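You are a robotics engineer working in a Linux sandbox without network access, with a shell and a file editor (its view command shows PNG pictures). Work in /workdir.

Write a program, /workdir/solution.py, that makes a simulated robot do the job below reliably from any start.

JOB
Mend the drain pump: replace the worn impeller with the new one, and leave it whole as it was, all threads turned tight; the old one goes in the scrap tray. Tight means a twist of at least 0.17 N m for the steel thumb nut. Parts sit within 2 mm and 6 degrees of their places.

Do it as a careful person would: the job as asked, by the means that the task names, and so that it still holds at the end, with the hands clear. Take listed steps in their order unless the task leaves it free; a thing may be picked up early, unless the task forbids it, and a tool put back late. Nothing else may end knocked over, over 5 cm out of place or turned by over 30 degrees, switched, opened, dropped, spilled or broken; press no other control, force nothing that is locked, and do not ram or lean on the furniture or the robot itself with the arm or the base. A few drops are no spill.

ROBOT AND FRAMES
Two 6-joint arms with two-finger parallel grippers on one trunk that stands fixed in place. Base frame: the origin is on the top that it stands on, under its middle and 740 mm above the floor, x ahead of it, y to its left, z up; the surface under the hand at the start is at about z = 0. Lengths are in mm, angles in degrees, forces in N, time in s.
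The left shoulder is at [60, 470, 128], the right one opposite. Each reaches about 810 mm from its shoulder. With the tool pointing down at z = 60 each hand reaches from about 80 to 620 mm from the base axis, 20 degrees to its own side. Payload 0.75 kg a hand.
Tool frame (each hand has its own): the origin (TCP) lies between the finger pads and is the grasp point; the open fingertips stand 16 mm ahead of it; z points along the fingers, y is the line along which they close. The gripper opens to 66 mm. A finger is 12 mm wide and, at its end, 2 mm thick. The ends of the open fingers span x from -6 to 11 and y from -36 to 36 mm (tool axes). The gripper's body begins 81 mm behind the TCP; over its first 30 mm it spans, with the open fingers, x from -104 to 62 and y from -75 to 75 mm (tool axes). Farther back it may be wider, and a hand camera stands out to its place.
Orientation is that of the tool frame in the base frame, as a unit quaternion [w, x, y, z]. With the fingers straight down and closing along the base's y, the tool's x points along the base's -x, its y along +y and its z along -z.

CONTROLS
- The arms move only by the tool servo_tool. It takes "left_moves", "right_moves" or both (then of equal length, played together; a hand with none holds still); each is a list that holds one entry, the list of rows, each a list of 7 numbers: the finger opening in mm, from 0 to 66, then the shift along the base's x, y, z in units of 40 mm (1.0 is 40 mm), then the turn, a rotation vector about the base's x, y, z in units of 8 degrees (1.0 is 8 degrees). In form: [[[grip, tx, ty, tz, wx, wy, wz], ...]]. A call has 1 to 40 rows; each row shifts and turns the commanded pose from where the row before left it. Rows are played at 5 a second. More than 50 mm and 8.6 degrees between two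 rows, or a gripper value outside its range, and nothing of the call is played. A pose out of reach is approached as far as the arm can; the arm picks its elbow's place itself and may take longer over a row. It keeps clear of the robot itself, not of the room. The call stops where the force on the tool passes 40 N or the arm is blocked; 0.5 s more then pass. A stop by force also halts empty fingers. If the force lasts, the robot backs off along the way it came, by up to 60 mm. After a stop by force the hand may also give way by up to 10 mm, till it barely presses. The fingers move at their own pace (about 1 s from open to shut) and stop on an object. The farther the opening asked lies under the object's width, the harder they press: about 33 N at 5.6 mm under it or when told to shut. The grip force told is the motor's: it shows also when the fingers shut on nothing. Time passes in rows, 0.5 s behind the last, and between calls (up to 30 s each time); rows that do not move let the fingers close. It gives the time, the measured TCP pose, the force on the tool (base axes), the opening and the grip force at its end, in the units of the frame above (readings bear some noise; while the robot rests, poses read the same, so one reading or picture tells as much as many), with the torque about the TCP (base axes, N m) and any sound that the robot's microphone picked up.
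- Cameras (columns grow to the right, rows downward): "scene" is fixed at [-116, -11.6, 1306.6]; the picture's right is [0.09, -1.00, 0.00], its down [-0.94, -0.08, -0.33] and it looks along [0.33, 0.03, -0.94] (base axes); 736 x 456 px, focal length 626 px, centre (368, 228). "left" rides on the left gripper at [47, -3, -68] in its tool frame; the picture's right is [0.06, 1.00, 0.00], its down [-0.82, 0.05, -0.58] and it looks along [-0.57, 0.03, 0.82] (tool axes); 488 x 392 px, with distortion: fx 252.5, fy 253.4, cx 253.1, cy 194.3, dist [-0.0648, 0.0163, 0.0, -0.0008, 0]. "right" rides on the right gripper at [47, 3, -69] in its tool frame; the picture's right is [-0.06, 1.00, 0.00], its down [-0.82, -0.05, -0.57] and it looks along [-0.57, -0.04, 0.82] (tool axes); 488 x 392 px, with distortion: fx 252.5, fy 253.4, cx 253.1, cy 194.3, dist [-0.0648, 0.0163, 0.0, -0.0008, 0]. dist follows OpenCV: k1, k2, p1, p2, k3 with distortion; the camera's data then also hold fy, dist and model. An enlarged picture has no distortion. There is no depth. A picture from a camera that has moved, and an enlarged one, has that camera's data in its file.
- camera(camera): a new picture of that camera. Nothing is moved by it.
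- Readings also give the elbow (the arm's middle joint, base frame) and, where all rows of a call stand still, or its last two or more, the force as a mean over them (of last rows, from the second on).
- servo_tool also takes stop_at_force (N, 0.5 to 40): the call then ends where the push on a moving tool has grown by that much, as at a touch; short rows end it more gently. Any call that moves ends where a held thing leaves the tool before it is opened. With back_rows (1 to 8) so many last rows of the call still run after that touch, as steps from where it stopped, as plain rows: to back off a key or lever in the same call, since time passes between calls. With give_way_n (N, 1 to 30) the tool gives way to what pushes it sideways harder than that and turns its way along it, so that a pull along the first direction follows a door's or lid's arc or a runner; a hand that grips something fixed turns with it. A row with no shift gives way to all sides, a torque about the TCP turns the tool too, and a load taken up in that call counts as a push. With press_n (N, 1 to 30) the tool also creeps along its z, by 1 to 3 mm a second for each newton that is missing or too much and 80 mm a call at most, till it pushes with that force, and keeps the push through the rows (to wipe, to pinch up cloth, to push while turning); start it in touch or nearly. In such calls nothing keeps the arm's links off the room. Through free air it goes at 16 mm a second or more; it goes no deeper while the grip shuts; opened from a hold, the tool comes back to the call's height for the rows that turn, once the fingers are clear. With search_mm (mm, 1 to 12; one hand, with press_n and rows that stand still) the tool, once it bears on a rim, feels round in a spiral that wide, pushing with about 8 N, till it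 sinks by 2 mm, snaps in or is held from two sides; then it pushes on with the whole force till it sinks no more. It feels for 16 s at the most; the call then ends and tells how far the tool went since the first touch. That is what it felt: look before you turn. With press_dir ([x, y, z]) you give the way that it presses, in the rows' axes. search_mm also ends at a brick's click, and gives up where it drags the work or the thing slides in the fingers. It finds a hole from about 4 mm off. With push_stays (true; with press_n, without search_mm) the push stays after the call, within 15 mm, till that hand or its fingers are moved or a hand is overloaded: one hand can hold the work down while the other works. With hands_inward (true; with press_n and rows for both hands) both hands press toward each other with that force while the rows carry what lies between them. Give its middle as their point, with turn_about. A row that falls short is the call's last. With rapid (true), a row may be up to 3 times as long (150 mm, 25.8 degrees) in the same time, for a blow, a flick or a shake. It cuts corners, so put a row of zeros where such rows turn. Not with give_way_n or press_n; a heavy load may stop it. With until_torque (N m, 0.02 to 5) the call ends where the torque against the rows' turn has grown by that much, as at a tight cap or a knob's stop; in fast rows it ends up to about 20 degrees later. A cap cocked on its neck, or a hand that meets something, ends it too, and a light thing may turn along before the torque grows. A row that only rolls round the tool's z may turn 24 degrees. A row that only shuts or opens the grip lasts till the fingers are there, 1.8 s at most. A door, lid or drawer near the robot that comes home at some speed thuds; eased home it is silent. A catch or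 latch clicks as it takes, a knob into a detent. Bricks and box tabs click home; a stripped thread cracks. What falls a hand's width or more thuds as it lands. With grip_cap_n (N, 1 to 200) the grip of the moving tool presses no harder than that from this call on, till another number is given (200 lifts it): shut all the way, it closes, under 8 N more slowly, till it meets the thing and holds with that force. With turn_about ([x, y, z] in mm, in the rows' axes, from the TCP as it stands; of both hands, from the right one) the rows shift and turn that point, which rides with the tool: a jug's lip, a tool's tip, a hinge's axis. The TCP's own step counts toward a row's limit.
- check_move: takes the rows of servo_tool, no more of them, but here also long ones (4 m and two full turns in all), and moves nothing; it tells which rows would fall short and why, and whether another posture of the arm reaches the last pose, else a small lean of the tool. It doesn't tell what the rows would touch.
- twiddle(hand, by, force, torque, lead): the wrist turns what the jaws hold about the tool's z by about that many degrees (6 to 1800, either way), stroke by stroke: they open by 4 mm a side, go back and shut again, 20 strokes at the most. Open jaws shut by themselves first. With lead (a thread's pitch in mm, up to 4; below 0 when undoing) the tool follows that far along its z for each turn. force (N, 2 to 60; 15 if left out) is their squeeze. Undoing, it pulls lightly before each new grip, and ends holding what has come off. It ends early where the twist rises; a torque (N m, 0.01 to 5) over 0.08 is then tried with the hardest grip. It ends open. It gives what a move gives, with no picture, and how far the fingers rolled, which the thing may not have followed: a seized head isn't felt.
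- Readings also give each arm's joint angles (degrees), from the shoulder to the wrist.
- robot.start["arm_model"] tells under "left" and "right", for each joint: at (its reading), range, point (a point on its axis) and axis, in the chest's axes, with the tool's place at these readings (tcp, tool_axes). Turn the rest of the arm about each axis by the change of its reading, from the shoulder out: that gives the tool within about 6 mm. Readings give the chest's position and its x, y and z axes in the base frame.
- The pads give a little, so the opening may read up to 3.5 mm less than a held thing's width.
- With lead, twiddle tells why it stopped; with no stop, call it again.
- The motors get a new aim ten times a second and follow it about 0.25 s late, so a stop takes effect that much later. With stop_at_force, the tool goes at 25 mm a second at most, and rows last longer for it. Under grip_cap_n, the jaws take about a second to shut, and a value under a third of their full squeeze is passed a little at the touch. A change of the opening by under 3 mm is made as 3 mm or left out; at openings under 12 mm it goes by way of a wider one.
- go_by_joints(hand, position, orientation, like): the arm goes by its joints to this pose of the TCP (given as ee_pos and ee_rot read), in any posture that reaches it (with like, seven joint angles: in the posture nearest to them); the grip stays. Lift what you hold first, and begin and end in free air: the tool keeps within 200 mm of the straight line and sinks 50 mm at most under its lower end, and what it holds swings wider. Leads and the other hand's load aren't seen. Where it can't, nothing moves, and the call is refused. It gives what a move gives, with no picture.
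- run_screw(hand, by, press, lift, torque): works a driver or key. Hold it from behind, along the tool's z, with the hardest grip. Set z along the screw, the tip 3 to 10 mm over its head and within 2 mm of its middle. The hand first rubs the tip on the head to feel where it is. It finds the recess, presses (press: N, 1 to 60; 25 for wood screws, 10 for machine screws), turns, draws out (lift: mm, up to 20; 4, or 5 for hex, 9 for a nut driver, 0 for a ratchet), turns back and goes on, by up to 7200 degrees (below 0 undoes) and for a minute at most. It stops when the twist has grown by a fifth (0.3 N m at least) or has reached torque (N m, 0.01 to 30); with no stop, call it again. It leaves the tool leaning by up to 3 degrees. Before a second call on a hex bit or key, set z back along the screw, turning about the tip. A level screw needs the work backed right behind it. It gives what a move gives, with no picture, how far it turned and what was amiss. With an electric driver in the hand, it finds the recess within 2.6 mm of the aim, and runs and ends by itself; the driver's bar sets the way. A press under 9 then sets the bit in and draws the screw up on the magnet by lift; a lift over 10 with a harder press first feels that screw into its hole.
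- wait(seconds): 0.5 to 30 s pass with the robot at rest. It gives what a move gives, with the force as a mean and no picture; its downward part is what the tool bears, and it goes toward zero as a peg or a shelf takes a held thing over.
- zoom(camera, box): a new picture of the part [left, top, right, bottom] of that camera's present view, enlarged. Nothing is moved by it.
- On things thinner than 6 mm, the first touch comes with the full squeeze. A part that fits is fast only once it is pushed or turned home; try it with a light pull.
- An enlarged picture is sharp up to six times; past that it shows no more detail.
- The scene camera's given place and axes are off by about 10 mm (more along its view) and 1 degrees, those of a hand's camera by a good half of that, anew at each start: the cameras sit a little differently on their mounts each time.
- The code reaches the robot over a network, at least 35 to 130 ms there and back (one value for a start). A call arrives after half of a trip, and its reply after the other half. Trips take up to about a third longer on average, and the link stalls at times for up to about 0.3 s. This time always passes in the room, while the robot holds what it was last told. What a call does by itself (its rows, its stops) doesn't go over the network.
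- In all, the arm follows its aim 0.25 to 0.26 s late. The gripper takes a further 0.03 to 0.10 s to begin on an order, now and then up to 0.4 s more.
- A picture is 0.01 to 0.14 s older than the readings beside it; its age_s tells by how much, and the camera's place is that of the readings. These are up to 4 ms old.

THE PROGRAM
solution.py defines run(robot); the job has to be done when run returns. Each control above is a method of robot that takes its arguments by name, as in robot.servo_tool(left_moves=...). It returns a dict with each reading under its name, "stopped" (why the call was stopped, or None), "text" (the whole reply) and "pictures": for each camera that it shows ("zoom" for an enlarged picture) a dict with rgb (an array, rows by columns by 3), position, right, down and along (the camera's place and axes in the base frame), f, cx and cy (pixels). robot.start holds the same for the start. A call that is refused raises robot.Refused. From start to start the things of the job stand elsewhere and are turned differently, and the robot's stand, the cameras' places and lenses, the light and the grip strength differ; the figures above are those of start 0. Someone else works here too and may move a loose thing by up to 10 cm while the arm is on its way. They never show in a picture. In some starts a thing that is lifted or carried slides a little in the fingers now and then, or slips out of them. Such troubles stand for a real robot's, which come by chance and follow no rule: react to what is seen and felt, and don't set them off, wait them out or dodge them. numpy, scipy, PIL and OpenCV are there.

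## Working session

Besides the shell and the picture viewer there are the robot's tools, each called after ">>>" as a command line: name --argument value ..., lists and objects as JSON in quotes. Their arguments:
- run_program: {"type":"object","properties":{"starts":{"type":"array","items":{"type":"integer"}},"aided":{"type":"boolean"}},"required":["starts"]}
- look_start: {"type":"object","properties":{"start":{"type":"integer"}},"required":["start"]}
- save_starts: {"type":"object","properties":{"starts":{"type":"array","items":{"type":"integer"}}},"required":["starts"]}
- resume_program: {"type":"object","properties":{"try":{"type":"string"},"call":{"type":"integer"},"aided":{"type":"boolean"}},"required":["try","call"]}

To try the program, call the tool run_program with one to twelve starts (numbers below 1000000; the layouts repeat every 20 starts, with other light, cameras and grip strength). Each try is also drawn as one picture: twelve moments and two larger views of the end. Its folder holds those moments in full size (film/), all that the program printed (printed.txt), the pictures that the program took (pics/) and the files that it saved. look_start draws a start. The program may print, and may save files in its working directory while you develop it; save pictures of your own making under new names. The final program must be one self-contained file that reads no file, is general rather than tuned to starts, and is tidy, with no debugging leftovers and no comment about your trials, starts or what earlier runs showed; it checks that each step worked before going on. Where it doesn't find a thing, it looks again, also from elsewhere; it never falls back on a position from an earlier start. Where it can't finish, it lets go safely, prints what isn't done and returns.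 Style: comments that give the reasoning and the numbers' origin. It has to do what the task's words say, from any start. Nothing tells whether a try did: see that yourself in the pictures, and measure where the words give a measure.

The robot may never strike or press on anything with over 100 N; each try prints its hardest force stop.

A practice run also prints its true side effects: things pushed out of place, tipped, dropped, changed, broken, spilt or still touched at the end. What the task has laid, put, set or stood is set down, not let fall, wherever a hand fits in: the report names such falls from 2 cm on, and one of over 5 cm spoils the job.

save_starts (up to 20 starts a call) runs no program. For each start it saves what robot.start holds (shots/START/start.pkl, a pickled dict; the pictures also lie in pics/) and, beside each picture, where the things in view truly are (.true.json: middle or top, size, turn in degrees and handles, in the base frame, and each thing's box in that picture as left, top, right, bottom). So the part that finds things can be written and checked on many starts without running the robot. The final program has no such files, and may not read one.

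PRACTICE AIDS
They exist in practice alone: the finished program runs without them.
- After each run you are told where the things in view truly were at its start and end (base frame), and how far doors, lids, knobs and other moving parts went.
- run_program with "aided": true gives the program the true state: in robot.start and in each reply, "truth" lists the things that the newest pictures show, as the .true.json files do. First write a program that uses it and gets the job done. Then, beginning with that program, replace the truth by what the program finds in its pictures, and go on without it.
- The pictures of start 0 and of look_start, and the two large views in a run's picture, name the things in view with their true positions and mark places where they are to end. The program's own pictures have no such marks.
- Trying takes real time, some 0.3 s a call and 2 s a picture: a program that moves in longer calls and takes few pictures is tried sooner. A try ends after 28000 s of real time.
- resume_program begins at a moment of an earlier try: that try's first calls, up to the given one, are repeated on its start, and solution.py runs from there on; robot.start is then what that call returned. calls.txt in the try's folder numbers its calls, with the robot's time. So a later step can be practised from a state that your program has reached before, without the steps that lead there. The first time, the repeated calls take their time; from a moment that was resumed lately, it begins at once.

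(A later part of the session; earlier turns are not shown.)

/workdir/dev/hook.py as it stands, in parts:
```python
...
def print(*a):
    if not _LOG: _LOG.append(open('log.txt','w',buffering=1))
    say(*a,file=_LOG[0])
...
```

```bash
cd /workdir; cat src/f_work.py
```

```text
# ---------------------------------------------------------------- the work

class Job(Bench):

    # -------- who does what, and where the parts wait

    def clear(self, T, low):
        """Whether the gripper's body and camera at T keep 10 mm off the pump, and off the pole and the leaflet.
        That leans back by 0.5 mm for each mm of height, and shows in the map as what is not low."""
        x, y, z = apply(inv(T) @ self.pump, PUMP_TOP).T
        hit = (np.abs(y) < 85) & (np.abs(x + 21) < 93) & (z < -71) | (np.abs(y) < 55) & (np.abs(x - 27) < 62) & (z < -40)
        body = apply(T, BODY)
        feet = body * [1, 1, 0] - np.outer(body[:, 2], [0.4, 0, 0])
        free = self.table.at(low, feet) | (feet[:, 0] < 200) | (norm(feet - self.pump[:3, 3], axis=1) < 110)
        return not hit.any() and free.all() and norm(body[:, :2], axis=1).min() > 75

    def free_spot(self, part, hands):
        """A pose on the bare mat or in the parts tray where the first of these hands can stand a part with the
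        fingers straight down, and a second can too if it leans. It is the nearest to the pump, or the
        easiest for both hands."""
        table, hand = self.table, hands[0]
        room, low = table.room() - max(part.radius, part.width / 2 + 15), table.low()
        points = table.POINTS[::2, ::2].reshape(-1, 3)
        points = points[(table.at(room, points) > 12) & (np.abs(hand.distance(points) - 410) < 155)]
        near = [h.shoulder for h in hands] if hands[1:] else [self.pump[:3, 3]]
        points = points[np.argsort(norm(points[:, None] - near, axis=2).max(1))]
        taken = [(other.radius, other.footing(T)) for other in self.parts if other is not part
                 for T in (other.spot, None if other.fitted else other.pose) if T is not None]
        for margin, point in itertools.product((25, 12), points):
            turn = rot_z(hand.azimuth(point) - hand.azimuth(self.pump[:3, 3]))  # the wrist stays straight
            spot = pose(turn @ self.pump[:3, :3], point)
            footing = part.footing(spot)
            # A finger needs 22 mm between two parts.
            if table.at(room, footing).min() > margin and all(
                    norm(footing[:, None] - feet, axis=2).min() > part.radius + r + 22 + margin for r, feet in taken):
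                poses = [h.within_reach(tool(point + part.pinch * UP, h.azimuth(point), at=PINCH), 8 if h is hand else 25)
                         for h in hands]
                if all(self.clear(T, low) and T[2, 2] < -0.7 for T in poses):
                    return shift(z=table.floor(point)) @ spot
        raise Trouble(f"there is no free place for the {part.name}")

    def plan(self):
        """Gives each part to a hand that reaches its seat upright, and a place to wait. The scrap tray is on
        the right and the parts tray on the left, so an impeller may have to change hands on the mat."""
        wishes = {self.worn: self.right, self.new: self.left}
        for part in self.parts:
            seat, wish = self.home(part)[:3, 3], wishes.get(part, self.hand_for(self.pump[:3, 3]))
            part.hand, part.spot = wish if wish.distance(seat) < 550 else self.hand_for(seat), None
        if self.worn.fitted:
            for part, wish in wishes.items():
                if part.hand is not wish:
                    part.spot = self.free_spot(part, (part.hand, wish))
            for part in (self.cover, self.strainer, *self.nuts):
                if part.fitted or self.holder(part):
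                    part.spot = self.free_spot(part, (part.hand,))
        note("plan", self.tray, [(p.name[:5], p.hand.name, None if p.spot is None else p.spot[:3, 3]) for p in self.parts])  # DBG

    # -------- taking and setting down

    def grasp(self, hand, part, to):
        """The tool's pose for taking a part, such that the arm reaches the part's next pose too."""
        at = self.place(part)
        here, there = (apply(T, part.pinch * UP) for T in (at, to))
        lean = max(hand.lean_needed(tool(point, hand.azimuth(point), at=PINCH)) for point in (here, there))
        yaw = hand.azimuth(here)
        if not part.round and not part.fitted:  # the wrist is to be straight where the cover's turn matters
            yaw += wrap(hand.azimuth(there) + bearing(at[:3, 0]) - bearing(to[:3, 0]) - yaw, 180)
        return tool(here, yaw, lean, PINCH)

    def reach_for(self, hand, part, to):
        """Brings the open fingers round a part, with a look from 75 mm and one from 20 mm above it."""
        self.hover(hand, part, grip=part.width + 17)
        self.see(hand, part, 30)
        above = shift(z=20) @ self.grasp(hand, part, to)
        hand.move(hand.within_reach(above, spare=8))
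        hand.trim(hand.within_reach(above, spare=8), within=(2, 5, 2))
        self.see(hand, part, 8)
        grasp = self.grasp(hand, part, to)
        hand.nudge(*hand.error(grasp), rows=3)
        hand.trim(grasp)

    def shut_on(self, hand, part, squeeze):
        if abs(hand.set_grip(0, grip_cap_n=squeeze) - part.width) > 2.5:
            note("missed", hand.gap, view=hand.look())  # DBG
            raise Lost

    def take(self, hand, part, to):
        """Takes a part off the pump or the table, to be brought to this pose."""
        if hand.part is part:
            return
        self.reach_for(hand, part, to)
        self.shut_on(hand, part, part.squeeze)
        hand.part, hand.held = part, inv(hand.pose) @ self.place(part)
        if part.fitted:
            self.pull(hand, part.entry + 10)
            part.fitted = False
        else:
            hand.nudge(25 * UP, rows=4)
        self.see_held(hand)

    def fetch(self, hand, part, to):
        """Gets a part into this hand. From beyond its reach the other hand passes it over on the mat."""
        other = self.other(hand)
        if part.fitted:
            beyond = part.hand is other
        else:
            beyond = other.part is part or hand.part is None and hand.distance(part.pose[:3, 3]) > 575
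        if beyond:
            spot = self.free_spot(part, (part.hand, self.other(part.hand)))
            self.take(other, part, spot)
            self.put_down(other, spot[:3, 3])
        self.take(hand, part, to)

    def let_go(self, hand):
        part, hand.part = hand.part, None
        hand.set_grip(part.width + 14)
        hand.rise(32)

    def standing(self, hand, point):
        """The tool's pose, with the wrist straight, that holds its part upright with the foot at this point."""
        turn = rot_z(hand.azimuth(point) - bearing(-hand.pose[:3, 0]))
        return pose(turn @ upright(hand.pose @ hand.held)[:3, :3], point) @ inv(hand.held)

    def put_down(self, hand, point):
        """Stands the held part on a level surface at this point."""
        part = hand.part
        hand.travel(hand.within_reach(self.standing(hand, point + 25 * UP), spare=3), self.level(hand))
        self.see_held(hand)
        hand.move(self.standing(hand, point + 12 * UP))
        hand.trim(self.standing(hand, point + 12 * UP), within=(6, 6, 2.5))
        free = hand.force[2]
        for _ in range(3):
            above = (hand.pose @ hand.held)[2, 3] - point[2]
            note("down", above, hand.force)  # DBG
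            if above < 1.5 or hand.force[2] - free > 6:  # the readings' height is good to 1.5 mm
                break
            hand.nudge(-(above + 1) * UP, rows=int(above / 5) + 1)
        part.pose = upright(hand.pose @ hand.held)
        part.pose[2, 3] = point[2]
        self.let_go(hand)
        self.see(hand, part, 8)

    # -------- fitting

    def goal(self, hand, above):
        """The tool's pose that holds its part upright this far above its seat, with the wrist's roll kept."""
        part = hand.part
        home, now = self.home(part, above), hand.pose @ hand.held
        yaw = bearing(now[:3, 0]) - bearing(home[:3, 0]) + hand.azimuth(home[:3, 3]) - hand.azimuth(now[:3, 3])
        return home @ pose(rot_z(yaw if part.round else 180 * round(yaw / 180))) @ inv(hand.held)

    def off_axis(self, hand):
        """The held part's height over its seat, and the shift and turn that would bring it onto its axis."""
        above = (inv(self.home(hand.part)) @ hand.pose @ hand.held)[2, 3]
        return (above, *hand.error(self.goal(hand, above), hand.held[:3, 3]))

    def line_up(self, hand):
        """Steers the part to within 0.7 mm of its axis while it comes down to 3 mm above the entry. Joints
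        that keep moving the same way don't stick, and the chamfers take up 1.3 mm."""
        for _ in range(12):
            above, offset, turn = self.off_axis(hand)
            clearance = above - hand.part.entry
            if clearance < 6 and norm(offset[:2]) < 0.7 and norm(turn) < 1:
                break
            hand.nudge(0.6 * offset - np.clip(0.6 * (clearance - 3), -3, 7) * UP, 0.6 * turn * (norm(turn) > 0.6),
                       hand.held[:3, 3])
        note("lined", _, above, offset, turn, hand.force)  # DBG

    def ease_in(self, hand):
        """Wiggles the part down as far as it can go without being screwed; False if it won't.

        The arm gives about 0.7 N for each mm that the command lies beyond it, so the push is bounded both by
        the force that is read and by that lead.
        """
        part, rest, free = hand.part, hand.part.rest, hand.force[2]
        above, offset, _ = self.off_axis(hand)
        lead = stalls = 0
        while stalls < (5 if above > rest + 2 else 1 if part.push < 10 else 2):
            entered, force = above < part.entry - 2.5, hand.force
            down = min(7, max(above - rest, 0) + 4, 6 + 2 * part.push - lead) * (force[2] - free < part.push)
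            # Beyond the 6 N that friction can account for, a sideways force is given way to.
            aside = 0.6 * offset * (not entered) + 0.4 * unit(force * [1, 1, 0]) * max(0, norm(force[:2]) - 6)
            hand.wiggle(aside - down * UP, part.wiggle, 0 if entered or stalls < 2 else 1 + stalls)
            before, (above, offset, _) = above, self.off_axis(hand)
            lead += down - (before - above)
            stalls = stalls + 1 if before - above < 0.7 else 0
            note("ease", above, offset[:2], hand.force, down, lead, stalls)  # DBG
        hand.nudge(max(0, lead - 3) * UP)
        return above <= rest + 2

    def insert(self, hand):
        """Puts the held part into its place on the pump and lets go of it."""
        part = hand.part
        hand.travel(hand.within_reach(self.goal(hand, part.entry + 18), spare=2), self.level(hand))
        for _ in range(5):
            self.see_pump(hand)
            self.see_held(hand)
            self.line_up(hand)
            if self.ease_in(hand):
                part.fitted, part.rise = True, part.rest
                return self.let_go(hand)
            self.pull(hand, part.entry + 15)
        raise Trouble(f"the {part.name} does not go into its place")

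    def pull(self, hand, height):
        """Draws the held part up to this height over its seat. The impeller sits so tight on its shaft that a
        straight pull would lift the pump, so it is twisted off."""
        if hand.part.solids is IMPELLER:
            ends = hand.roll_range(hand.pose)
            for sweep in range(16):
                if self.off_axis(hand)[0] > hand.part.entry + 1:
                    break
                hand.spin_to(0.85 * ends[sweep % 2], rise=4 * (hand.force[2] > -7))
                note("pull", self.off_axis(hand)[0], hand.force)  # DBG
            hand.spin_to(0)
        hand.rise(max(0, height - self.off_axis(hand)[0]) + 8)

    # -------- the nuts

    def take_hold(self, hand, nut, roll, squeeze):
        """Rolls the open fingers to this angle, centres them on the nut and shuts them. A light grip needs
        less centring, and a hand that is corrected at each stroke ends up chasing the pump over the mat."""
        hand.spin_to(roll)
        offset = apply(self.place(nut), nut.pinch * UP) - apply(hand.pose, PINCH)
        hand.trim(shift(*offset) @ hand.pose, within=(2, 2.5, 9) if squeeze > 10 else (3.5, 3, 9))
        self.shut_on(hand, nut, squeeze)

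    def turn(self, hand, nut, angle, press=0):
        """Turns the gripped nut clockwise by this angle and follows it along its thread."""
        hand.spin(angle, rise=-PITCH * angle / 360 - press)
        note("turn", angle, hand.gap, hand.twist, hand.force)  # DBG
        if abs(hand.gap - nut.width) > 2.5:
            raise Lost

    def gauge(self, hand, nut):
        """Lets go of the nut, straightens the wrist and measures how high the nut stands."""
        hand.spin_to(0, grip=nut.width + 12)
        self.see_fitted(hand, nut)
        return nut.rise

    def unscrew(self, hand, nut):
        """Turns a nut back to the end of its thread and one turn more. The first stroke has to break it loose;
        after that a light grip keeps the arm from dragging the pump."""
        self.reach_for(hand, nut, self.place(nut))
        low, high = hand.roll_range(hand.pose)
        squeeze, beyond = 33, 0
        for _ in range(int(4 * 360 * THREAD / PITCH / (high - low))):
            self.take_hold(hand, nut, low, squeeze)
            self.turn(hand, nut, low - high)
            beyond += (high - low) * (nut.rise > THREAD - 0.6)
            squeeze = 10 if self.gauge(hand, nut) > 0.35 else 33
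            if beyond > 320:
                return hand.rise(25)
        raise Trouble("a thumb nut does not come loose")

    def run_down(self, hand, nut):
        """Turns a nut on with a light grip until it is about half a turn above its seat."""
        low, high = hand.roll_range(hand.pose)
        for _ in range(int(4 * 360 * THREAD / PITCH / (high - low))):
            if self.gauge(hand, nut) < 0.9:
                return
            self.take_hold(hand, nut, high, 10)
            self.turn(hand, nut, min(high - low, 360 * (nut.rise - 0.6) / PITCH), press=3 * (nut.rise > THREAD - 0.5))
        raise Trouble("a thumb nut does not take its thread")

    def tighten(self, hand, nut):
        """Feels for the nut's seat in short steps, then tightens it.

        Past the seat the twist grows by 0.022 N m a degree, and pads that slip round a tight nut walk off it.
        A grip of 22 N slips at 0.26 N m, which bounds the twist of the step that meets the seat.
        """
        low, high = hand.roll_range(hand.pose)
        for _ in range(6):
            hand.spin_to(high)
            hand.spin(10)
            friction = hand.twist  # the last joint's own
            self.take_hold(hand, nut, high - 10, 22)
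            while hand.twist - friction < 0.12 and hand.roll(hand.aim) > low + 45:
                self.turn(hand, nut, 16)
            if hand.twist - friction >= 0.12:
                self.shut_on(hand, nut, 33)
                for _ in range(9):
                    self.turn(hand, nut, 3)
                    if hand.twist - friction > TIGHT:
                        note("tight", hand.twist - friction, friction)  # DBG
                        return self.gauge(hand, nut)
            self.gauge(hand, nut)
        raise Trouble("a thumb nut does not get tight")

    # -------- the steps of the job; each can be taken up again after a mishap

    def set_aside(self, part):
        if part.fitted and part in self.nuts:
            self.unscrew(part.hand, part)
        if part.fitted or self.holder(part):
            self.fetch(part.hand, part, part.spot)
            self.put_down(part.hand, part.spot[:3, 3])

    def scrap(self, part):
        hand = self.right
        if part.fitted or self.holder(part) or norm((part.pose[:3, 3] - self.tray)[:2]) > 35:
            self.fetch(hand, part, shift(*self.tray))
            hand.travel(hand.watching(self.tray, 130), self.level(hand))
            middle, share = find_tray(hand.look(), self.tray, 120, [(self.pump_solids(), self.pump), *self.carried(hand)])
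            if share < 0.2:  # the fingers and the impeller hide half of it
                raise Moved
            self.tray = middle
            self.put_down(hand, middle + TRAY_FLOOR * UP)

    def put_on(self, part):
        for _ in range(4):
            if part.fitted and part.rise < part.rest + 1.2:
                return
            self.fetch(part.hand, part, self.home(part, part.entry + 5))
            self.insert(part.hand)
            self.see_fitted(part.hand, part)
        raise Trouble(f"the {part.name} does not sit right")

    def screw_on(self, nut):
        self.put_on(nut)
        self.reach_for(nut.hand, nut, self.place(nut))
        self.run_down(nut.hand, nut)
        self.tighten(nut.hand, nut)
        nut.hand.rise(25)

    def find_spare(self, part):
        if part.pose is None:
            self.find_loose(part, self.table.POINTS[self.table.blue].mean(0))

    def recover(self, part):
        """Backs off and looks anew at the pump, the table and, unless it is still held, the part."""
        for hand in self.hands:
            if hand.part and abs(hand.gap - hand.part.width) > 3:
                hand.part.pose, hand.part = hand.pose @ hand.held, None
            if not hand.part:
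                hand.set_grip(min(66, max(hand.gap, part.width) + 12))
            hand.park()
        self.find_pump_again(part)
        self.survey()
        if not self.holder(part) and not self.on_pump(part):
            self.find_loose(part, self.pump[:3, 3] if part.pose is None else part.pose[:3, 3])
        self.plan()

    def do(self, step, part):
        for attempt in range(6):
            try:
                if attempt:
                    self.recover(part)
                return step(part)
            except (Lost, Moved):
                trace()  # DBG
                continue
        raise Trouble(f"the {part.name} keeps getting away")

    def mend(self):
        self.calibrate_hands()
        self.survey()
        self.plan()
        steps = [(self.find_spare, self.new),
                 *((self.set_aside, part) for part in (*self.nuts, self.cover, self.strainer)),
                 (self.scrap, self.worn),
                 *((self.put_on, part) for part in (self.new, self.strainer, self.cover)),
                 *((self.screw_on, nut) for nut in self.nuts)]
        for k, (step, part) in enumerate(steps):
            stage(self, k, step.__name__, part)  # DBG
            self.do(step, part)
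        for hand in self.hands:
            hand.park()
```

```bash
cd /workdir; cat dev/hook.py dev/log.py dev/full.py dev/lg.sh b.sh dev/off.py dev/lay.py; ls runs | tail -20
```

```text
# ======== dev hooks
import os, pickle, time, copyreg
np.set_printoptions(precision=2, suppress=True, linewidth=200)
import builtins
say=builtins.print
_LOG=[]
def print(*a):
    if not _LOG: _LOG.append(open('log.txt','w',buffering=1))
    say(*a,file=_LOG[0])
class Rec:
    me=None
    def __init__(s, robot): s.r=robot; s.start=robot.start; s.Refused=robot.Refused; s.n=0; s.clock=0; s.truth=robot.start.get('truth'); Rec.me=s
    def __getattr__(s, k):
        def f(**kw):
            r=getattr(s.r,k)(**kw); s.n+=1; s.clock=r.get('clock',s.clock)
            if r.get('truth'): s.truth=r['truth']
            e=[l for l in extra(r) if 'as much as was asked' not in l] if not r.get('pictures') else []
            if e: print('   [%d %s]'%(s.n,k),' | '.join(e)[:260])
            return r
        return f
VIEWS=[]
def keep(view,tag,**kw):
    d={k:v for k,v in view.__dict__.items() if k!='image'}; d.update(kw,tag=tag); VIEWS.append(d)
def overlay(view,items,name=None,sc=2):
    im=cv2.resize(view.rgb,None,fx=sc,fy=sc,interpolation=cv2.INTER_CUBIC)
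    for k,(solids,T) in enumerate(items):
        _,px,_=match(view,solids,T,[o for j,o in enumerate(items) if j!=k],spacing=3)
        for u in np.round((px+.5)*sc-.5).astype(int): im[u[1],u[0]]=[(255,0,255),(255,255,0),(255,0,0),(0,255,255)][k%4]
    if name: cv2.imwrite(name+'.jpg',im[...,::-1],[cv2.IMWRITE_JPEG_QUALITY,93])
    return im
def note(tag,*a,view=None,items=()):
    n=Rec.me.n if Rec.me else 0
    print(n,'%.0f'%Rec.me.clock if Rec.me else '',tag,*[round(float(x),2) if isinstance(x,(float,np.floating)) else x for x in a])
    if view is not None and Rec.me:
        os.makedirs('v',exist_ok=True); overlay(view,items,'v/%04d_%s'%(n,tag),1)
        d={k:v for k,v in view.__dict__.items() if k!='image'}; d.update(tag=tag,poses=[T for _,T in items]); pickle.dump(d,open('v/%04d_%s.pkl'%(n,tag),'wb'))
def true_thing(robot,name): return [t for t in robot.truth or [] if t['name']==name and 'centre' in t]
def tt(robot,name): return [(t['centre'],t['yaw'],t['tilt']) for t in true_thing(robot,name)]
def show(h,t=''):
    T=h.pose; print('  ',t,'n',h.robot.n,'p',T[:3,3],'lean',swing(-UP,T[:3,2])[:2],'F',h.value('ft_force'),'T',h.value('ft_torque'),'gap',h.gap,h.value('gripper_force'),'roll %.1f'%h.roll(h.read))
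def extra(r): return [l for l in r['text'].split('\n') if not l.startswith(('left_','right_','chest','clock','head pan','left j','right j'))]
SOLIDS=('IMPELLER','STRAINER','COVER','NUT')
def save_job(job,name):
    ix=lambda p: None if p is None else job.parts.index(p)
    d=dict(n=Rec.me.n,state={k:v for k,v in job.left.state.items() if k!='pictures'},
        hands=[dict({k:v for k,v in h.__dict__.items() if k not in('robot','state')},part=ix(h.part)) for h in job.hands],
        parts=[{k:v for k,v in p.__dict__.items() if k in('fitted','pose','rise','spot')}|{'hand':p.hand and p.hand.name} for p in job.parts],
        job={k:v for k,v in job.__dict__.items() if k not in('robot','left','right','hands','parts','nuts','cover','strainer','worn','new','table')},table=job.table and job.table.__dict__)
    pickle.dump(d,open('ck_%s.pkl'%name,'wb')); print('CKPT',name,Rec.me.n)
def load_job(robot,path,start=8):
    d=pickle.load(open(path,'rb')); now=robot.start; robot.start=pickle.load(open('/workdir/shots/%d/start.pkl'%(start%20),'rb'))
    job=Job(robot); robot.start=now; robot.n=d['n']; st=job.left.state; st.update(d['state']); st.update(now)
    for h,x in zip(job.hands,d['hands']):
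        h.__dict__.update(x); h.part=None if x.get('part') is None else job.parts[x['part']]
    for p,x in zip(job.parts,d.get('parts',[])): p.__dict__.update(x); p.hand=x.get('hand') and getattr(job,x['hand'])
    if d.get('table'): job.table=Table(); job.table.__dict__.update(d['table'])
    job.__dict__.update(d.get('job',{})); print('resume off',norm(np.array(d['state']['left_ee_pos'])-st['left_ee_pos']))
    return job,d
def map_picture(job,name='map'):
    t=job.table; im=np.zeros((*t.mat.shape,3),np.uint8); im[t.low()]=(70,70,70); im[t.blue]=(255,90,0); im[t.red]=(0,0,255); im[t.mat]=(60,140,60)
    im=cv2.resize(im,None,fx=2,fy=2,interpolation=cv2.INTER_NEAREST); P=lambda p:(int((p[1]+640)/2),int(p[0]/2))
    for p,a in t.things: cv2.circle(im,P(p),int(np.sqrt(a/np.pi)/2),(0,255,255),1)
    for p in job.parts:
        for q in [] if p.spot is None else p.footing(p.spot): cv2.circle(im,P(q),int(p.radius/2),(255,255,255) if p.hand is job.left else (255,0,255),1)
    cv2.polylines(im,[np.array([P(p) for p in apply(job.pump,[(-80,-55,0),(80,-55,0),(80,55,0),(-80,55,0)])])],True,(255,255,255),1)
    if job.tray is not None: cv2.circle(im,P(job.tray),3,(255,255,255),-1)
    cv2.imwrite(name+'.png',im[::-1,::-1])
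def guarded(f):
    def run(robot):
        import traceback
        try: f(robot)
        except Exception: t=traceback.format_exc(); print(t); say('\n'.join(l[:160] for l in t.split('\n') if l.startswith('  File') or l[:1].isalpha() or l[:1]=='<')[-500:])
    return run
def trace():
    import traceback; t=traceback.extract_tb(sys.exc_info()[2]); m='MISHAP %d %s %s'%(Rec.me.n,sys.exc_info()[0].__name__,'>'.join(f.name for f in t)); print(m); say(m)
import sys
def stage(job,k,name,part):
    save_job(job,str(k)); print('=== STAGE',k,name,part.name,Rec.me.n,'%.0f'%Rec.me.clock); Rec.stage=(k,name,part.name)
    if k==0: map_picture(job)
def rel(job,h,tag):
    T=inv(job.home(h.part))@h.pose@h.held
    print('  ',h.robot.n,tag,T[:3,3],'tilt',swing(UP,T[:3,2])[:2],'yaw %.1f'%bearing(T[:3,0]),'F',h.value('ft_force'),'t',h.state['clock']); return T[2,3]
@guarded
def run(robot):
    robot=Rec(robot); job=Job(robot); t0=time.time()
    try: job.mend(); say('DONE')
    except Trouble as e: say('TROUBLE',e,getattr(Rec,'stage',''),robot.n); print('TROUBLE',e); save_job(job,'end')
    print('real',time.time()-t0)
#!/bin/bash
# lg.sh run_dir from to [grep -v pattern]
awk -v a=$2 -v b=$3 '{n=$1+0; if ($1 ~ /^[0-9]+$/) cur=n; if (cur>=a && cur<=b) print}' runs/$1/log.txt | grep -v "${4:-CKPT}" | sed 's/  */ /g; s/\[ /[/g; s/ \]/]/g' | cut -c1-170
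#!/bin/bash
cat src/[a-f]_*.py dev/hook.py dev/log.py $1 > solution.py; python3 -m py_compile solution.py
import sys,glob
exec(''.join(open(f).read() for f in sorted(glob.glob('/workdir/src/[a-f]_*.py'))+['/workdir/dev/hook.py']))
print=say
def loadview(f):
    d=pickle.load(open(f,'rb')); v=View.__new__(View); v.__dict__.update(d); v.image=cv2.GaussianBlur(16*np.sqrt(v.rgb.astype(np.float32)+4),(0,0),0.7); return v
import json,numpy as np,glob,cv2
def layout(i):
    T={}
    for f in glob.glob('/workdir/shots/%d/pics/*.true.json'%i):
        d=json.load(open(f))
        for t in (d if isinstance(d,list) else d['things']):
            if 'centre' in t:
                T.setdefault(t['name'],[])
                if t['centre'] not in [u['centre'] for u in T[t['name']]]: T[t['name']].append(t)
    return T
if __name__=='__main__':
    ims=[]
    for i in range(20):
        T=layout(i); im=np.full((330,460,3),255,np.uint8); s=0.38
        P=lambda p:(int(230-p[1]*s),int(290-p[0]*s))
        for n,c in (('pump leaflet',(120,120,120)),('pump parts tray',(255,0,0)),('scrap tray',(0,0,255)),('pump motor',(0,0,0))):
            for t in T.get(n,[]):
                a=np.radians(t['yaw']); R=np.array([[np.cos(a),-np.sin(a)],[np.sin(a),np.cos(a)]])
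                pts=[P(np.array(t['centre'][:2])+R@(np.array(t['size'][:2])/2*k)) for k in ((1,1),(1,-1),(-1,-1),(-1,1))]
                cv2.polylines(im,[np.array(pts)],True,c,1)
        for n,r in (('steel thumb nut',12),('new impeller',23)):
            for t in T.get(n,[]): cv2.circle(im,P(t['centre']),int(r*s),(0,140,0),1)
        for y in (470,-470): cv2.circle(im,P((60,y)),int(572*s),(200,200,0),1); cv2.circle(im,P((60,y)),int(100*s),(0,0,0),1)
        cv2.circle(im,P((0,0)),int(40*s),(0,0,0),-1); cv2.putText(im,str(i),(5,20),0,.7,(0,0,0),2); ims.append(im)
        L=T['pump leaflet'][0]; a=np.radians(L['yaw']); ny=np.array([-np.sin(a),np.cos(a)]); nx=np.array([np.cos(a),np.sin(a)])
        c=np.array(T['pump cover'][0]['centre'][:2]); a=np.radians(T['pump cover'][0]['yaw']); nuts=[c+k*60*np.array([np.cos(a),np.sin(a)]) for k in(-1,1)]
        print(i,'leaflet foot dist',[int(-(n-L['centre'][:2])@ny-96) for n in nuts+[c]],'side',[int((n-L['centre'][:2])@nx) for n in nuts],'pole',[int(np.hypot(*n)) for n in nuts],'L',[int(np.hypot(*(n-(60,470)))) for n in nuts+[c]],'R',[int(np.hypot(*(n-(60,-470)))) for n in nuts+[c]],[k for k in T if k not in('pump leaflet','pump parts tray','scrap tray','pump motor','steel thumb nut','new impeller','pump cover','lint strainer')])
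    cv2.imwrite('/workdir/m1.png',np.vstack([np.hstack(ims[k:k+4]) for k in range(0,20,4)]))
025_start13
025_start14
025_start15
026_start13
026_start14
026_start15
027_start13
027_start14
027_start15
028_start13
028_start14
028_start15
028_start3
029_start14
030_start0
030_start10
030_start13
030_start15
030_start3
030_start7
```

```bash
cd /workdir; for s in 0 3 7 10 13 15; do echo "## $s"; grep -E "STAGE|MISHAP|tight|TROUBLE|real" runs/030_start$s/log.txt | cut -c1-120 | tr '\n' ';' ; echo; done; ls runs/030_start3
```

```text
## 0
=== STAGE 0 find_spare new impeller 42 74;=== STAGE 1 set_aside thumb nut 44 76;=== STAGE 2 set_aside thumb nut 114 184;=== STAGE 3 set_aside cover 203 317;=== STAGE 4 set_aside strainer 220 337;=== STAGE 5 scrap worn impeller 240 359;=== STAGE 6 put_on new impeller 267 397;TROUBLE the new impeller does not sit right;real 838.144012928009;
## 3
=== STAGE 0 find_spare new impeller 42 70;=== STAGE 1 set_aside thumb nut 44 72;=== STAGE 2 set_aside thumb nut 106 168;=== STAGE 3 set_aside cover 179 274;=== STAGE 4 set_aside strainer 197 294;=== STAGE 5 scrap worn impeller 215 313;=== STAGE 6 put_on new impeller 262 382;=== STAGE 7 put_on strainer 326 501;=== STAGE 8 put_on cover 351 526;=== STAGE 9 screw_on thumb nut 377 552;MISHAP 382 Lost do>screw_on>put_on>fetch>take>reach_for>see;483 694 tight 0.32 0.07;=== STAGE 10 screw_on thumb nut 486 697;MISHAP 488 Lost do>screw_on>put_on>fetch>take>reach_for>see;597 844 tight 0.3 0.04;real 1070.5041041374207;
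## 7
=== STAGE 0 find_spare new impeller 42 73;=== STAGE 1 set_aside thumb nut 44 76;=== STAGE 2 set_aside thumb nut 123 193;=== STAGE 3 set_aside cover 195 301;=== STAGE 4 set_aside strainer 217 325;=== STAGE 5 scrap worn impeller 237 346;=== STAGE 6 put_on new impeller 266 384;=== STAGE 7 put_on strainer 322 475;=== STAGE 8 put_on cover 350 504;MISHAP 352 Lost do>put_on>fetch>take>reach_for>see;=== STAGE 9 screw_on thumb nut 401 566;518 711 tight 0.33 0.02;=== STAGE 10 screw_on thumb nut 521 715;684 915 tight 0.32 0.09;real 1130.9239835739136;
## 10
=== STAGE 0 find_spare new impeller 42 72;=== STAGE 1 set_aside thumb nut 44 75;=== STAGE 2 set_aside thumb nut 112 184;=== STAGE 3 set_aside cover 179 287;=== STAGE 4 set_aside strainer 203 313;=== STAGE 5 scrap worn impeller 220 332;=== STAGE 6 put_on new impeller 248 376;MISHAP 275 Lost do>put_on>fetch>take>reach_for>see;=== STAGE 7 put_on strainer 328 507;=== STAGE 8 put_on cover 357 538;=== STAGE 9 screw_on thumb nut 406 590;MISHAP 493 Lost do>screw_on>tighten>turn;533 763 tight 0.3 0.07;=== STAGE 10 screw_on thumb nut 536 767;MISHAP 577 Moved do>screw_on>put_on>insert>see_pump;TROUBLE the pump is not to be seen;real 1022.6800713539124;
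## 13
=== STAGE 0 find_spare new impeller 45 76;=== STAGE 1 set_aside thumb nut 47 80;=== STAGE 2 set_aside thumb nut 114 192;=== STAGE 3 set_aside cover 185 305;=== STAGE 4 set_aside strainer 205 329;=== STAGE 5 scrap worn impeller 221 349;=== STAGE 6 put_on new impeller 252 394;TROUBLE the new impeller does not sit right;real 885.2504634857178;
## 15
=== STAGE 0 find_spare new impeller 42 74;=== STAGE 1 set_aside thumb nut 44 76;=== STAGE 2 set_aside thumb nut 119 196;=== STAGE 3 set_aside cover 192 310;=== STAGE 4 set_aside strainer 217 336;=== STAGE 5 scrap worn impeller 238 359;=== STAGE 6 put_on new impeller 268 401;TROUBLE the new impeller does not sit right;real 841.16752576828;
calls.txt
ck_0.pkl
ck_1.pkl
ck_10.pkl
ck_2.pkl
ck_3.pkl
ck_4.pkl
ck_5.pkl
ck_6.pkl
ck_7.pkl
ck_8.pkl
ck_9.pkl
film
film.png
log.txt
map.png
pics
printed.txt
solution.py
v
```

```bash
cd /workdir; dev/lg.sh 030_start7 266 322 'CKPT\|trim'; echo; dev/lg.sh 030_start10 357 580 'CKPT\|trim\|turn 16'
```

```text
266 384 loose worn impeller 0.93 [412.85 -270.73 4.48] [0.65 0.14 0.48]
=== STAGE 6 put_on new impeller 266 384
269 391 loose new impeller 0.84 [348.83 273.38 5.31] [-0.42 0.34 1.9]
276 397 loose new impeller 0.82 [349.07 272.88 5.6] [0.25 -0.49 0.29]
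281 402 held 0.78 [1.51 -0.16 13.72] [0.08 0.35 -0.]
283 406 held 0.76 [1.75 -0.14 13.55] [0.06 0.72 -0.]
284 407 down 12.15 [-0.2 -0.8 1.]
285 408 down 1.77 [-0.8 0.8 8.9]
288 412 loose new impeller 0.92 [161.21 2.18 1.98] [-0.01 -0.75 1.98]
291 420 loose new impeller 0.81 [161.25 -1.82 2.01] [0.04 -4. 0.03]
295 423 loose new impeller 0.86 [161.46 -1.53 0.94] [0.21 0.29 -1.08]
300 428 held 0.86 [-0.8 -0.14 9.57] [0.46 0.04 -0.]
302 432 pump 0.94 [-0.33 -0.19 -0.43] [-0.01 0.03 -0.]
303 432 held 0.78 [-0.26 0.02 8.56] [0.05 -0.12 0.]
311 439 lined 8 15.58 [-0.4 0.18 -0.] [0.37 -0.35 0.05] [0.7 2.3 0.8]
312 444 ease 10.26 [0.74 -0.21] [1.7 2.8 0.5] 7 1.68 0
313 448 ease 5.08 [0.82 -0.27] [1.8 1.9 1.1] 7 3.5 0
314 453 ease 1.36 [0.87 -0.25] [-0.3 2. 5.2] 7 6.78 0
315 457 ease 0.13 [0.34 -0.83] [-0.3 0.5 9.] 5.36 10.91 0
316 462 ease -0.75 [0.56 -1.] [-4.1 -3.2 8.3] 4.13 14.15 0
317 467 ease -1.1 [0.76 -1.17] [-1.6 -2.2 14.9] 4 17.8 1
318 471 ease -1.1 [0.85 -1.27] [-2.5 -1.8 14.9] 0 17.8 2
322 475 pump 0.96 [-0.04 0.14 0.51] [0.05 -0.02 0.02]
322 475 fitted new impeller 0.92 [0.06 -0.62 0.76] 0.3
=== STAGE 7 put_on strainer 322 475

357 538 pump 0.92 [0.05 0.31 0.44] [-0.12 0.17 0.07]
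357 538 fitted strainer 0.93 [-0.74 -0.06 -0.27] 0.18
=== STAGE 8 put_on cover 357 538
359 541 loose cover 0.95 [342.67 -160.4 -0.45] [-0.13 -0.51 -0.11]
362 543 loose cover 0.91 [342.78 -160.22 -0.66] [0.11 0.18 -0.21]
368 549 held 0.9 [-0.19 0.09 9.88] [0.01 0.03 -0.]
370 552 pump 0.9 [1.01 0.13 -0.78] [0.04 0.27 0.25]
371 552 held 0.9 [-0.16 0.07 9.93] [-0.18 -0.03 0.]
377 557 lined 6 24.77 [-0.65 -0.07 0.] [0.03 -0. 0.08] [2.7 4.4 4.]
378 558 ease 15.19 [2.18 0.84] [2.7 4.6 0.] 7 -2.58 0
379 560 ease 12.27 [2.49 0.56] [1.3 3.1 0.4] 7 1.5 0
380 561 ease 6.45 [2.77 0.23] [0.6 1.9 0.5] 7 2.68 0
381 563 ease 2.95 [2.05 -0.05] [0.7 1. 5.4] 7 6.18 0
382 564 ease 2.88 [2.05 -1.05] [1.4 1.3 11.7] 6.95 13.06 1
383 566 ease 2.88 [1.94 -0.95] [0.2 0.4 9.8] 0.0 13.06 2
384 567 ease 2.88 [1.94 -1.06] [-1.2 -2.5 9.2] 0.0 13.06 3
385 568 ease 2.88 [1.95 -1.15] [1.4 -0.1 9.9] 0.0 13.06 4
386 570 ease 2.88 [1.95 -1.15] [1. 0. 7.8] 0.0 13.06 5
389 573 pump 0.88 [-0.53 -0.43 -0.01] [0.05 -0.23 -0.16]
390 573 held 0.88 [-0.25 0.03 12.11] [-0.1 0.07 0.]
397 579 lined 7 25.17 [0.06 0.29 0.] [-0.01 -0.08 0.25] [-0.5 -0.3 -0.2]
398 580 ease 19.05 [0.09 -0.46] [2.6 2.2 0.7] 7 0.88 0
399 582 ease 12.15 [0.36 -0.19] [1.1 2.8 0.4] 7 0.98 0
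400 583 ease 8.63 [-0.28 -0.7] [0. 1.8 2.5] 7 4.46 0
401 584 ease 1.22 [0.02 -0.81] [1.4 2.9 3.3] 7 4.04 0
402 586 ease 0.7 [0.17 -1.07] [-0.3 1.7 10.6] 5.22 8.74 1
406 590 pump 0.91 [-0.38 -0.1 0.16] [-0.04 -0.21 -0.14]
406 590 fitted cover 0.89 [0.25 0.89 0.61] 0.21
=== STAGE 9 screw_on thumb nut 406 590
408 593 loose thumb nut 0.93 [207.72 -224.01 -0.24] [0.16 0.25 -0.67]
412 596 loose thumb nut 0.85 [207.63 -224.06 0.08] [-0.09 -0.05 0.32]
416 600 held 0.76 [-1.09 0.04 11.21] [-0.52 0.12 0.]
418 603 pump 0.79 [0.64 -0.57 -0.78] [0.18 0.25 0.2]
419 603 held 0.8 [-1.08 0.04 11.26] [-0.51 0.15 0.]
422 606 lined 3 17.25 [-0.57 0.22 0.] [0.4 -0.21 0.07] [4.2 5.4 1.9]
423 608 ease 13.42 [0.79 -1.4] [1.9 2.8 0.] 7 3.18 0
424 609 ease 7.33 [0.73 -1.01] [2.8 5.5 2.7] 7 4.08 0
425 611 ease 7.2 [0.59 -1.29] [2.8 4.8 4.9] 5.33 9.28 1
429 614 pump 0.78 [0.01 -0.59 0.7] [0.08 0. -0.17]
429 614 fitted thumb nut 0.96 [-0.27 -0.59 6.92] 0.42
431 616 pump 0.83 [0.05 -0.01 -0.14] [0.04 0.03 -0.1]
438 622 pump 0.79 [-0.15 0.28 -0.01] [-0.21 -0.16 0.53]
442 625 pump 0.81 [-0.18 -0.22 0.61] [0.13 0.25 -0.73]
442 625 fitted thumb nut 0.96 [-0.12 -0.83 6.74] 0.7
445 633 turn 330 22.8 0.06 [2.7 5. 2.9]
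447 635 pump 0.83 [0.4 0.3 -0.16] [0.07 0.03 -0.01]
447 635 fitted thumb nut 0.95 [-0.17 -0.84 6.04] 0.72
450 643 turn 330 22.8 0.1 [-0.8 -2.5 4.4]
452 645 pump 0.84 [-0.22 -0.45 -0.01] [-0.03 -0. -0.11]
452 645 fitted thumb nut 0.94 [-0.23 -0.81 5.03] 0.78
457 655 turn 330 22.8 0.04 [-1.1 -2.7 0.1]
459 658 pump 0.84 [0.67 -1.09 -0.1] [0. -0.01 -0.91]
459 658 fitted thumb nut 0.91 [-0.28 -0.8 3.96] 0.81
464 667 turn 330 22.8 0.07 [0.9 3.3 -0.2]
466 669 pump 0.84 [-0.29 -0.38 0.23] [-0.02 0.02 -0.05]
466 669 fitted thumb nut 0.96 [-0.25 -0.79 3.18] 0.7
469 677 turn 330 22.8 0.01 [-0.6 0.2 0.2]
471 680 pump 0.83 [0.01 0.14 -0.33] [0.01 -0.03 0.01]
471 680 fitted thumb nut 0.95 [-0.16 -0.78 2.32] 0.82
474 688 turn 330 22.8 0.05 [-1.7 -1.4 0.]
476 690 pump 0.84 [-0.12 0.1 0.04] [0.01 0.02 -0.12]
476 690 fitted thumb nut 0.96 [-0.32 -0.8 1.32] 0.49
479 697 turn 260.12 23.8 0.11 [-0.8 -1.1 -0.1]
481 699 pump 0.85 [0.06 -0.14 -0.01] [-0. -0.01 0.05]
481 699 fitted thumb nut 0.95 [-0.25 -0.75 0.7] 0.66
MISHAP 493 Lost do>screw_on>tighten>turn
498 723 found 0.88 [280.88 -53.16 29.43] [281.92 -50.48 -0.63] -133.92 0.13
500 726 tray [354. -340. 0.] 0.77
502 729 tray [312.73 -284.5 0.] 0.0
504 732 tray [346. -334. 0.] 0.39
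506 735 tray [356. -352. 0.] 0.71
508 739 pump 0.87 [-0.35 -4.03 -0.82] [0.4 0.14 0.42]
508 739 fitted thumb nut 0.98 [-0.01 -0.59 1.54] 0.5
508 739 plan [354. -340. 0.] [('thumb', 'right', None), ('thumb', 'right', None), ('cover', 'right', None), ('strai', 'right', None), ('worn ', 'right', None), ('new i', 
510 742 pump 0.81 [0.2 0.07 0.05] [-0.07 -0.15 0.45]
515 746 pump 0.83 [-0.05 0.13 -0.31] [-0.1 -0.06 0.11]
523 752 pump 0.84 [-0.06 -0.01 0.59] [0.18 0.28 -0.63]
523 752 fitted thumb nut 0.95 [-0.22 -0.75 0.78] 0.7
533 763 turn 3 22.4 0.37 [1.3 3.4 2.2]
533 763 tight 0.3 0.07
535 765 pump 0.83 [-0.05 0.05 -0.24] [0.07 -0.07 -0.07]
535 765 fitted thumb nut 0.96 [-0.16 -0.81 0.74] 0.56
=== STAGE 10 screw_on thumb nut 536 767
538 771 loose thumb nut 0.95 [487.18 -360.54 -2.11] [0.49 -0.14 -0.9]
541 774 loose thumb nut 0.81 [486.97 -360.56 -1.22] [-0.21 -0.02 0.9]
546 779 held 0.83 [-0.2 0.04 7.44] [-0.16 0.22 0.]
548 783 pump 0.88 [-0.6 0.66 0.22] [0.08 -0.09 0.36]
549 783 held 0.81 [-0.46 0.04 7.77] [-0.29 -0.29 0.]
552 786 lined 3 20.79 [0.06 0.46 0.] [0.03 -0.14 0.02] [-0.3 0.4 -0.1]
553 787 ease 14.47 [0.79 -1.11] [-0.2 1.2 0.9] 7 0.67 0
554 788 ease 7.85 [1.1 -1.07] [-0.3 1.8 1.] 7 1.06 0
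555 790 ease 6.75 [1.1 -1.15] [-1. -1.4 13.1] 5.85 5.81 0
556 791 ease 6.62 [1.05 -1.28] [0.1 -0.7 11.6] 0.0 5.68 1
560 796 pump 0.88 [0.01 -0.16 0.04] [0. 0.09 0.43]
560 796 fitted thumb nut 0.97 [-0.23 -0.74 7.22] 0.65
562 798 pump 0.85 [0.03 -0.1 -0.16] [0.01 -0.01 -0.14]
566 801 pump 0.85 [-0.08 0.22 -0.1] [-0.23 -0.08 -0.26]
575 809 held 0.84 [-1.11 0.03 9.83] [-0.76 0.91 0.]
577 811 pump 0.45 [15.59 9.88 -1.07] [-0.46 -0.64 4.35]
MISHAP 577 Moved do>screw_on>put_on>insert>see_pump
```

```bash
cd /workdir; for s in 0 3 7 10 13 15; do echo "## $s"; grep -E "fitted (new|cover|strainer)" runs/030_start$s/log.txt | sed 's/  */ /g' | cut -c1-120 ; grep -E "fitted thumb" runs/030_start$s/log.txt | sed 's/\[ */[/; s/ *\]/]/' | awk '{printf "%s ", $9}' ; echo; done; ls runs/030_start0/v | grep fitted | tail -5
```

```text
## 0
320 485 fitted new impeller 0.87 [ 0.06 -0.68 1.77] 0.85
358 558 fitted new impeller 0.86 [ 0.17 -0.6 1.56] 0.15
395 621 fitted new impeller 0.91 [ 0.04 -0.29 1.59] 0.1
428 682 fitted new impeller 0.85 [ 0.08 -0.41 1.52] 0.06
0.93] 1.77] 2.76] 3.6] 4.57] 5.46] 5.87] 0.23] 1.49] 2.17] 3.23] 4.31] 5.1] 5.49] 5.55] 
## 3
291 437 fitted new impeller 0.93 [-0.46 -0.04 1.21] 0.27
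326 501 fitted new impeller 0.94 [ 0.16 -0.06 0.9 ] 0.09
351 526 fitted strainer 0.92 [-0.05 -0.36 -0.18] 0.12
377 552 fitted cover 0.87 [-0.42 0.14 -0.02] 0.13
1.01] 2.09] 2.85] 3.79] 4.62] 5.81] 6.33] 1.01] 2.06] 2.77] 3.52] 4.6] 5.53] 5.78] 0.55] 6.34] 6.26] 5.33] 4.49] 3.66] 2.64] 2.] 0.91] 0.46] 0.33] 15.56] 5.54] 5.94] 5.08] 4.37] 3.39] 2.64] 1.81] 0.81] 0.45] 
## 7
322 475 fitted new impeller 0.92 [ 0.06 -0.62 0.76] 0.3
350 504 fitted strainer 0.89 [-0.11 0.35 -0.39] 0.19
367 531 fitted cover 0.32 [ 0.29 1.09 -1.01] 2.09
401 566 fitted cover 0.9 [ 0.68 -0.66 -0.23] 0.18
0.67] 1.59] 2.41] 3.43] 4.35] 5.57] 5.79] 0.53] 1.35] 2.1] 3.5] 4.4] 5.5] 6.09] 5.99] 5.78] 4.97] 4.15] 3.08] 2.42] 1.37] 0.58] -0.35] -0.4] 7.33] 8.09] 6.94] 6.56] 5.73] 4.76] 4.17] 3.11] 1.91] 1.1] 0.77] 0.83] 
## 10
290 437 fitted new impeller 0.47 [0.31 0.28 3.21] 0.91
328 507 fitted new impeller 0.94 [ 0.51 -0.09 0.83] 0.66
357 538 fitted strainer 0.93 [-0.74 -0.06 -0.27] 0.18
406 590 fitted cover 0.89 [0.25 0.89 0.61] 0.21
0.93] 1.78] 2.85] 3.66] 4.6] 5.43] 6.01] 0.95] 1.76] 2.62] 3.78] 4.47] 5.46] 5.83] 6.92] 6.74] 6.04] 5.03] 3.96] 3.18] 2.32] 1.32] 0.7] 1.54] 0.78] 0.74] 7.22] 
## 13
310 484 fitted new impeller 0.91 [ 0.1 -0.2 1.8] 0.1
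344 552 fitted new impeller 0.9 [ 0.12 -0.39 1.53] 0.2
383 631 fitted new impeller 0.85 [0.1 0.01 1.37] 0.3
419 700 fitted new impeller 0.9 [ 0.15 -0.51 1.5 ] 0.06
0.74] 1.55] 2.44] 3.45] 4.43] 5.36] 5.57] 5.78] 0.81] 1.61] 2.14] 3.08] 4.19] 5.23] 5.74] 5.37] 
## 15
318 491 fitted new impeller 0.89 [ 0.54 -0.4 1.41] 0.55
363 557 fitted new impeller 0.9 [ 0.46 -0.42 1.22] 0.34
399 621 fitted new impeller 0.89 [ 0.54 -0.16 1.85] 0.79
443 694 fitted new impeller 0.9 [ 0.43 -0.31 1.37] 0.35
0.89] 1.85] 2.57] 3.75] 4.6] 5.39] 6.06] 6.18] 0.9] 1.54] 2.62] 3.86] 4.63] 5.55] 5.73] 
0358_fitted.pkl
0395_fitted.jpg
0395_fitted.pkl
0428_fitted.jpg
0428_fitted.pkl
```

```bash
cd /workdir; ls runs/030_start7/v | grep fitted | tail -14; python3 - <<'E'
import cv2,numpy as np
fs=['runs/030_start0/v/0395_fitted.jpg','runs/030_start13/v/0344_fitted.jpg']
import glob
g=sorted(glob.glob('runs/030_start7/v/*fitted.jpg'))
fs+= [g[-11],g[-1]]
ims=[cv2.resize(cv2.imread(f),None,fx=1.6,fy=1.6,interpolation=cv2.INTER_CUBIC) for f in fs]
cv2.imwrite('m1.png',np.vstack([np.hstack(ims[:2]),np.hstack(ims[2:])]))
print(fs)
E
```

```text
0646_fitted.jpg
0646_fitted.pkl
0651_fitted.jpg
0651_fitted.pkl
0656_fitted.jpg
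0656_fitted.pkl
0661_fitted.jpg
0661_fitted.pkl
0666_fitted.jpg
0666_fitted.pkl
0671_fitted.jpg
0671_fitted.pkl
0686_fitted.jpg
0686_fitted.pkl
['runs/030_start0/v/0395_fitted.jpg', 'runs/030_start13/v/0344_fitted.jpg', 'runs/030_start7/v/0589_fitted.jpg', 'runs/030_start7/v/0686_fitted.jpg']
```

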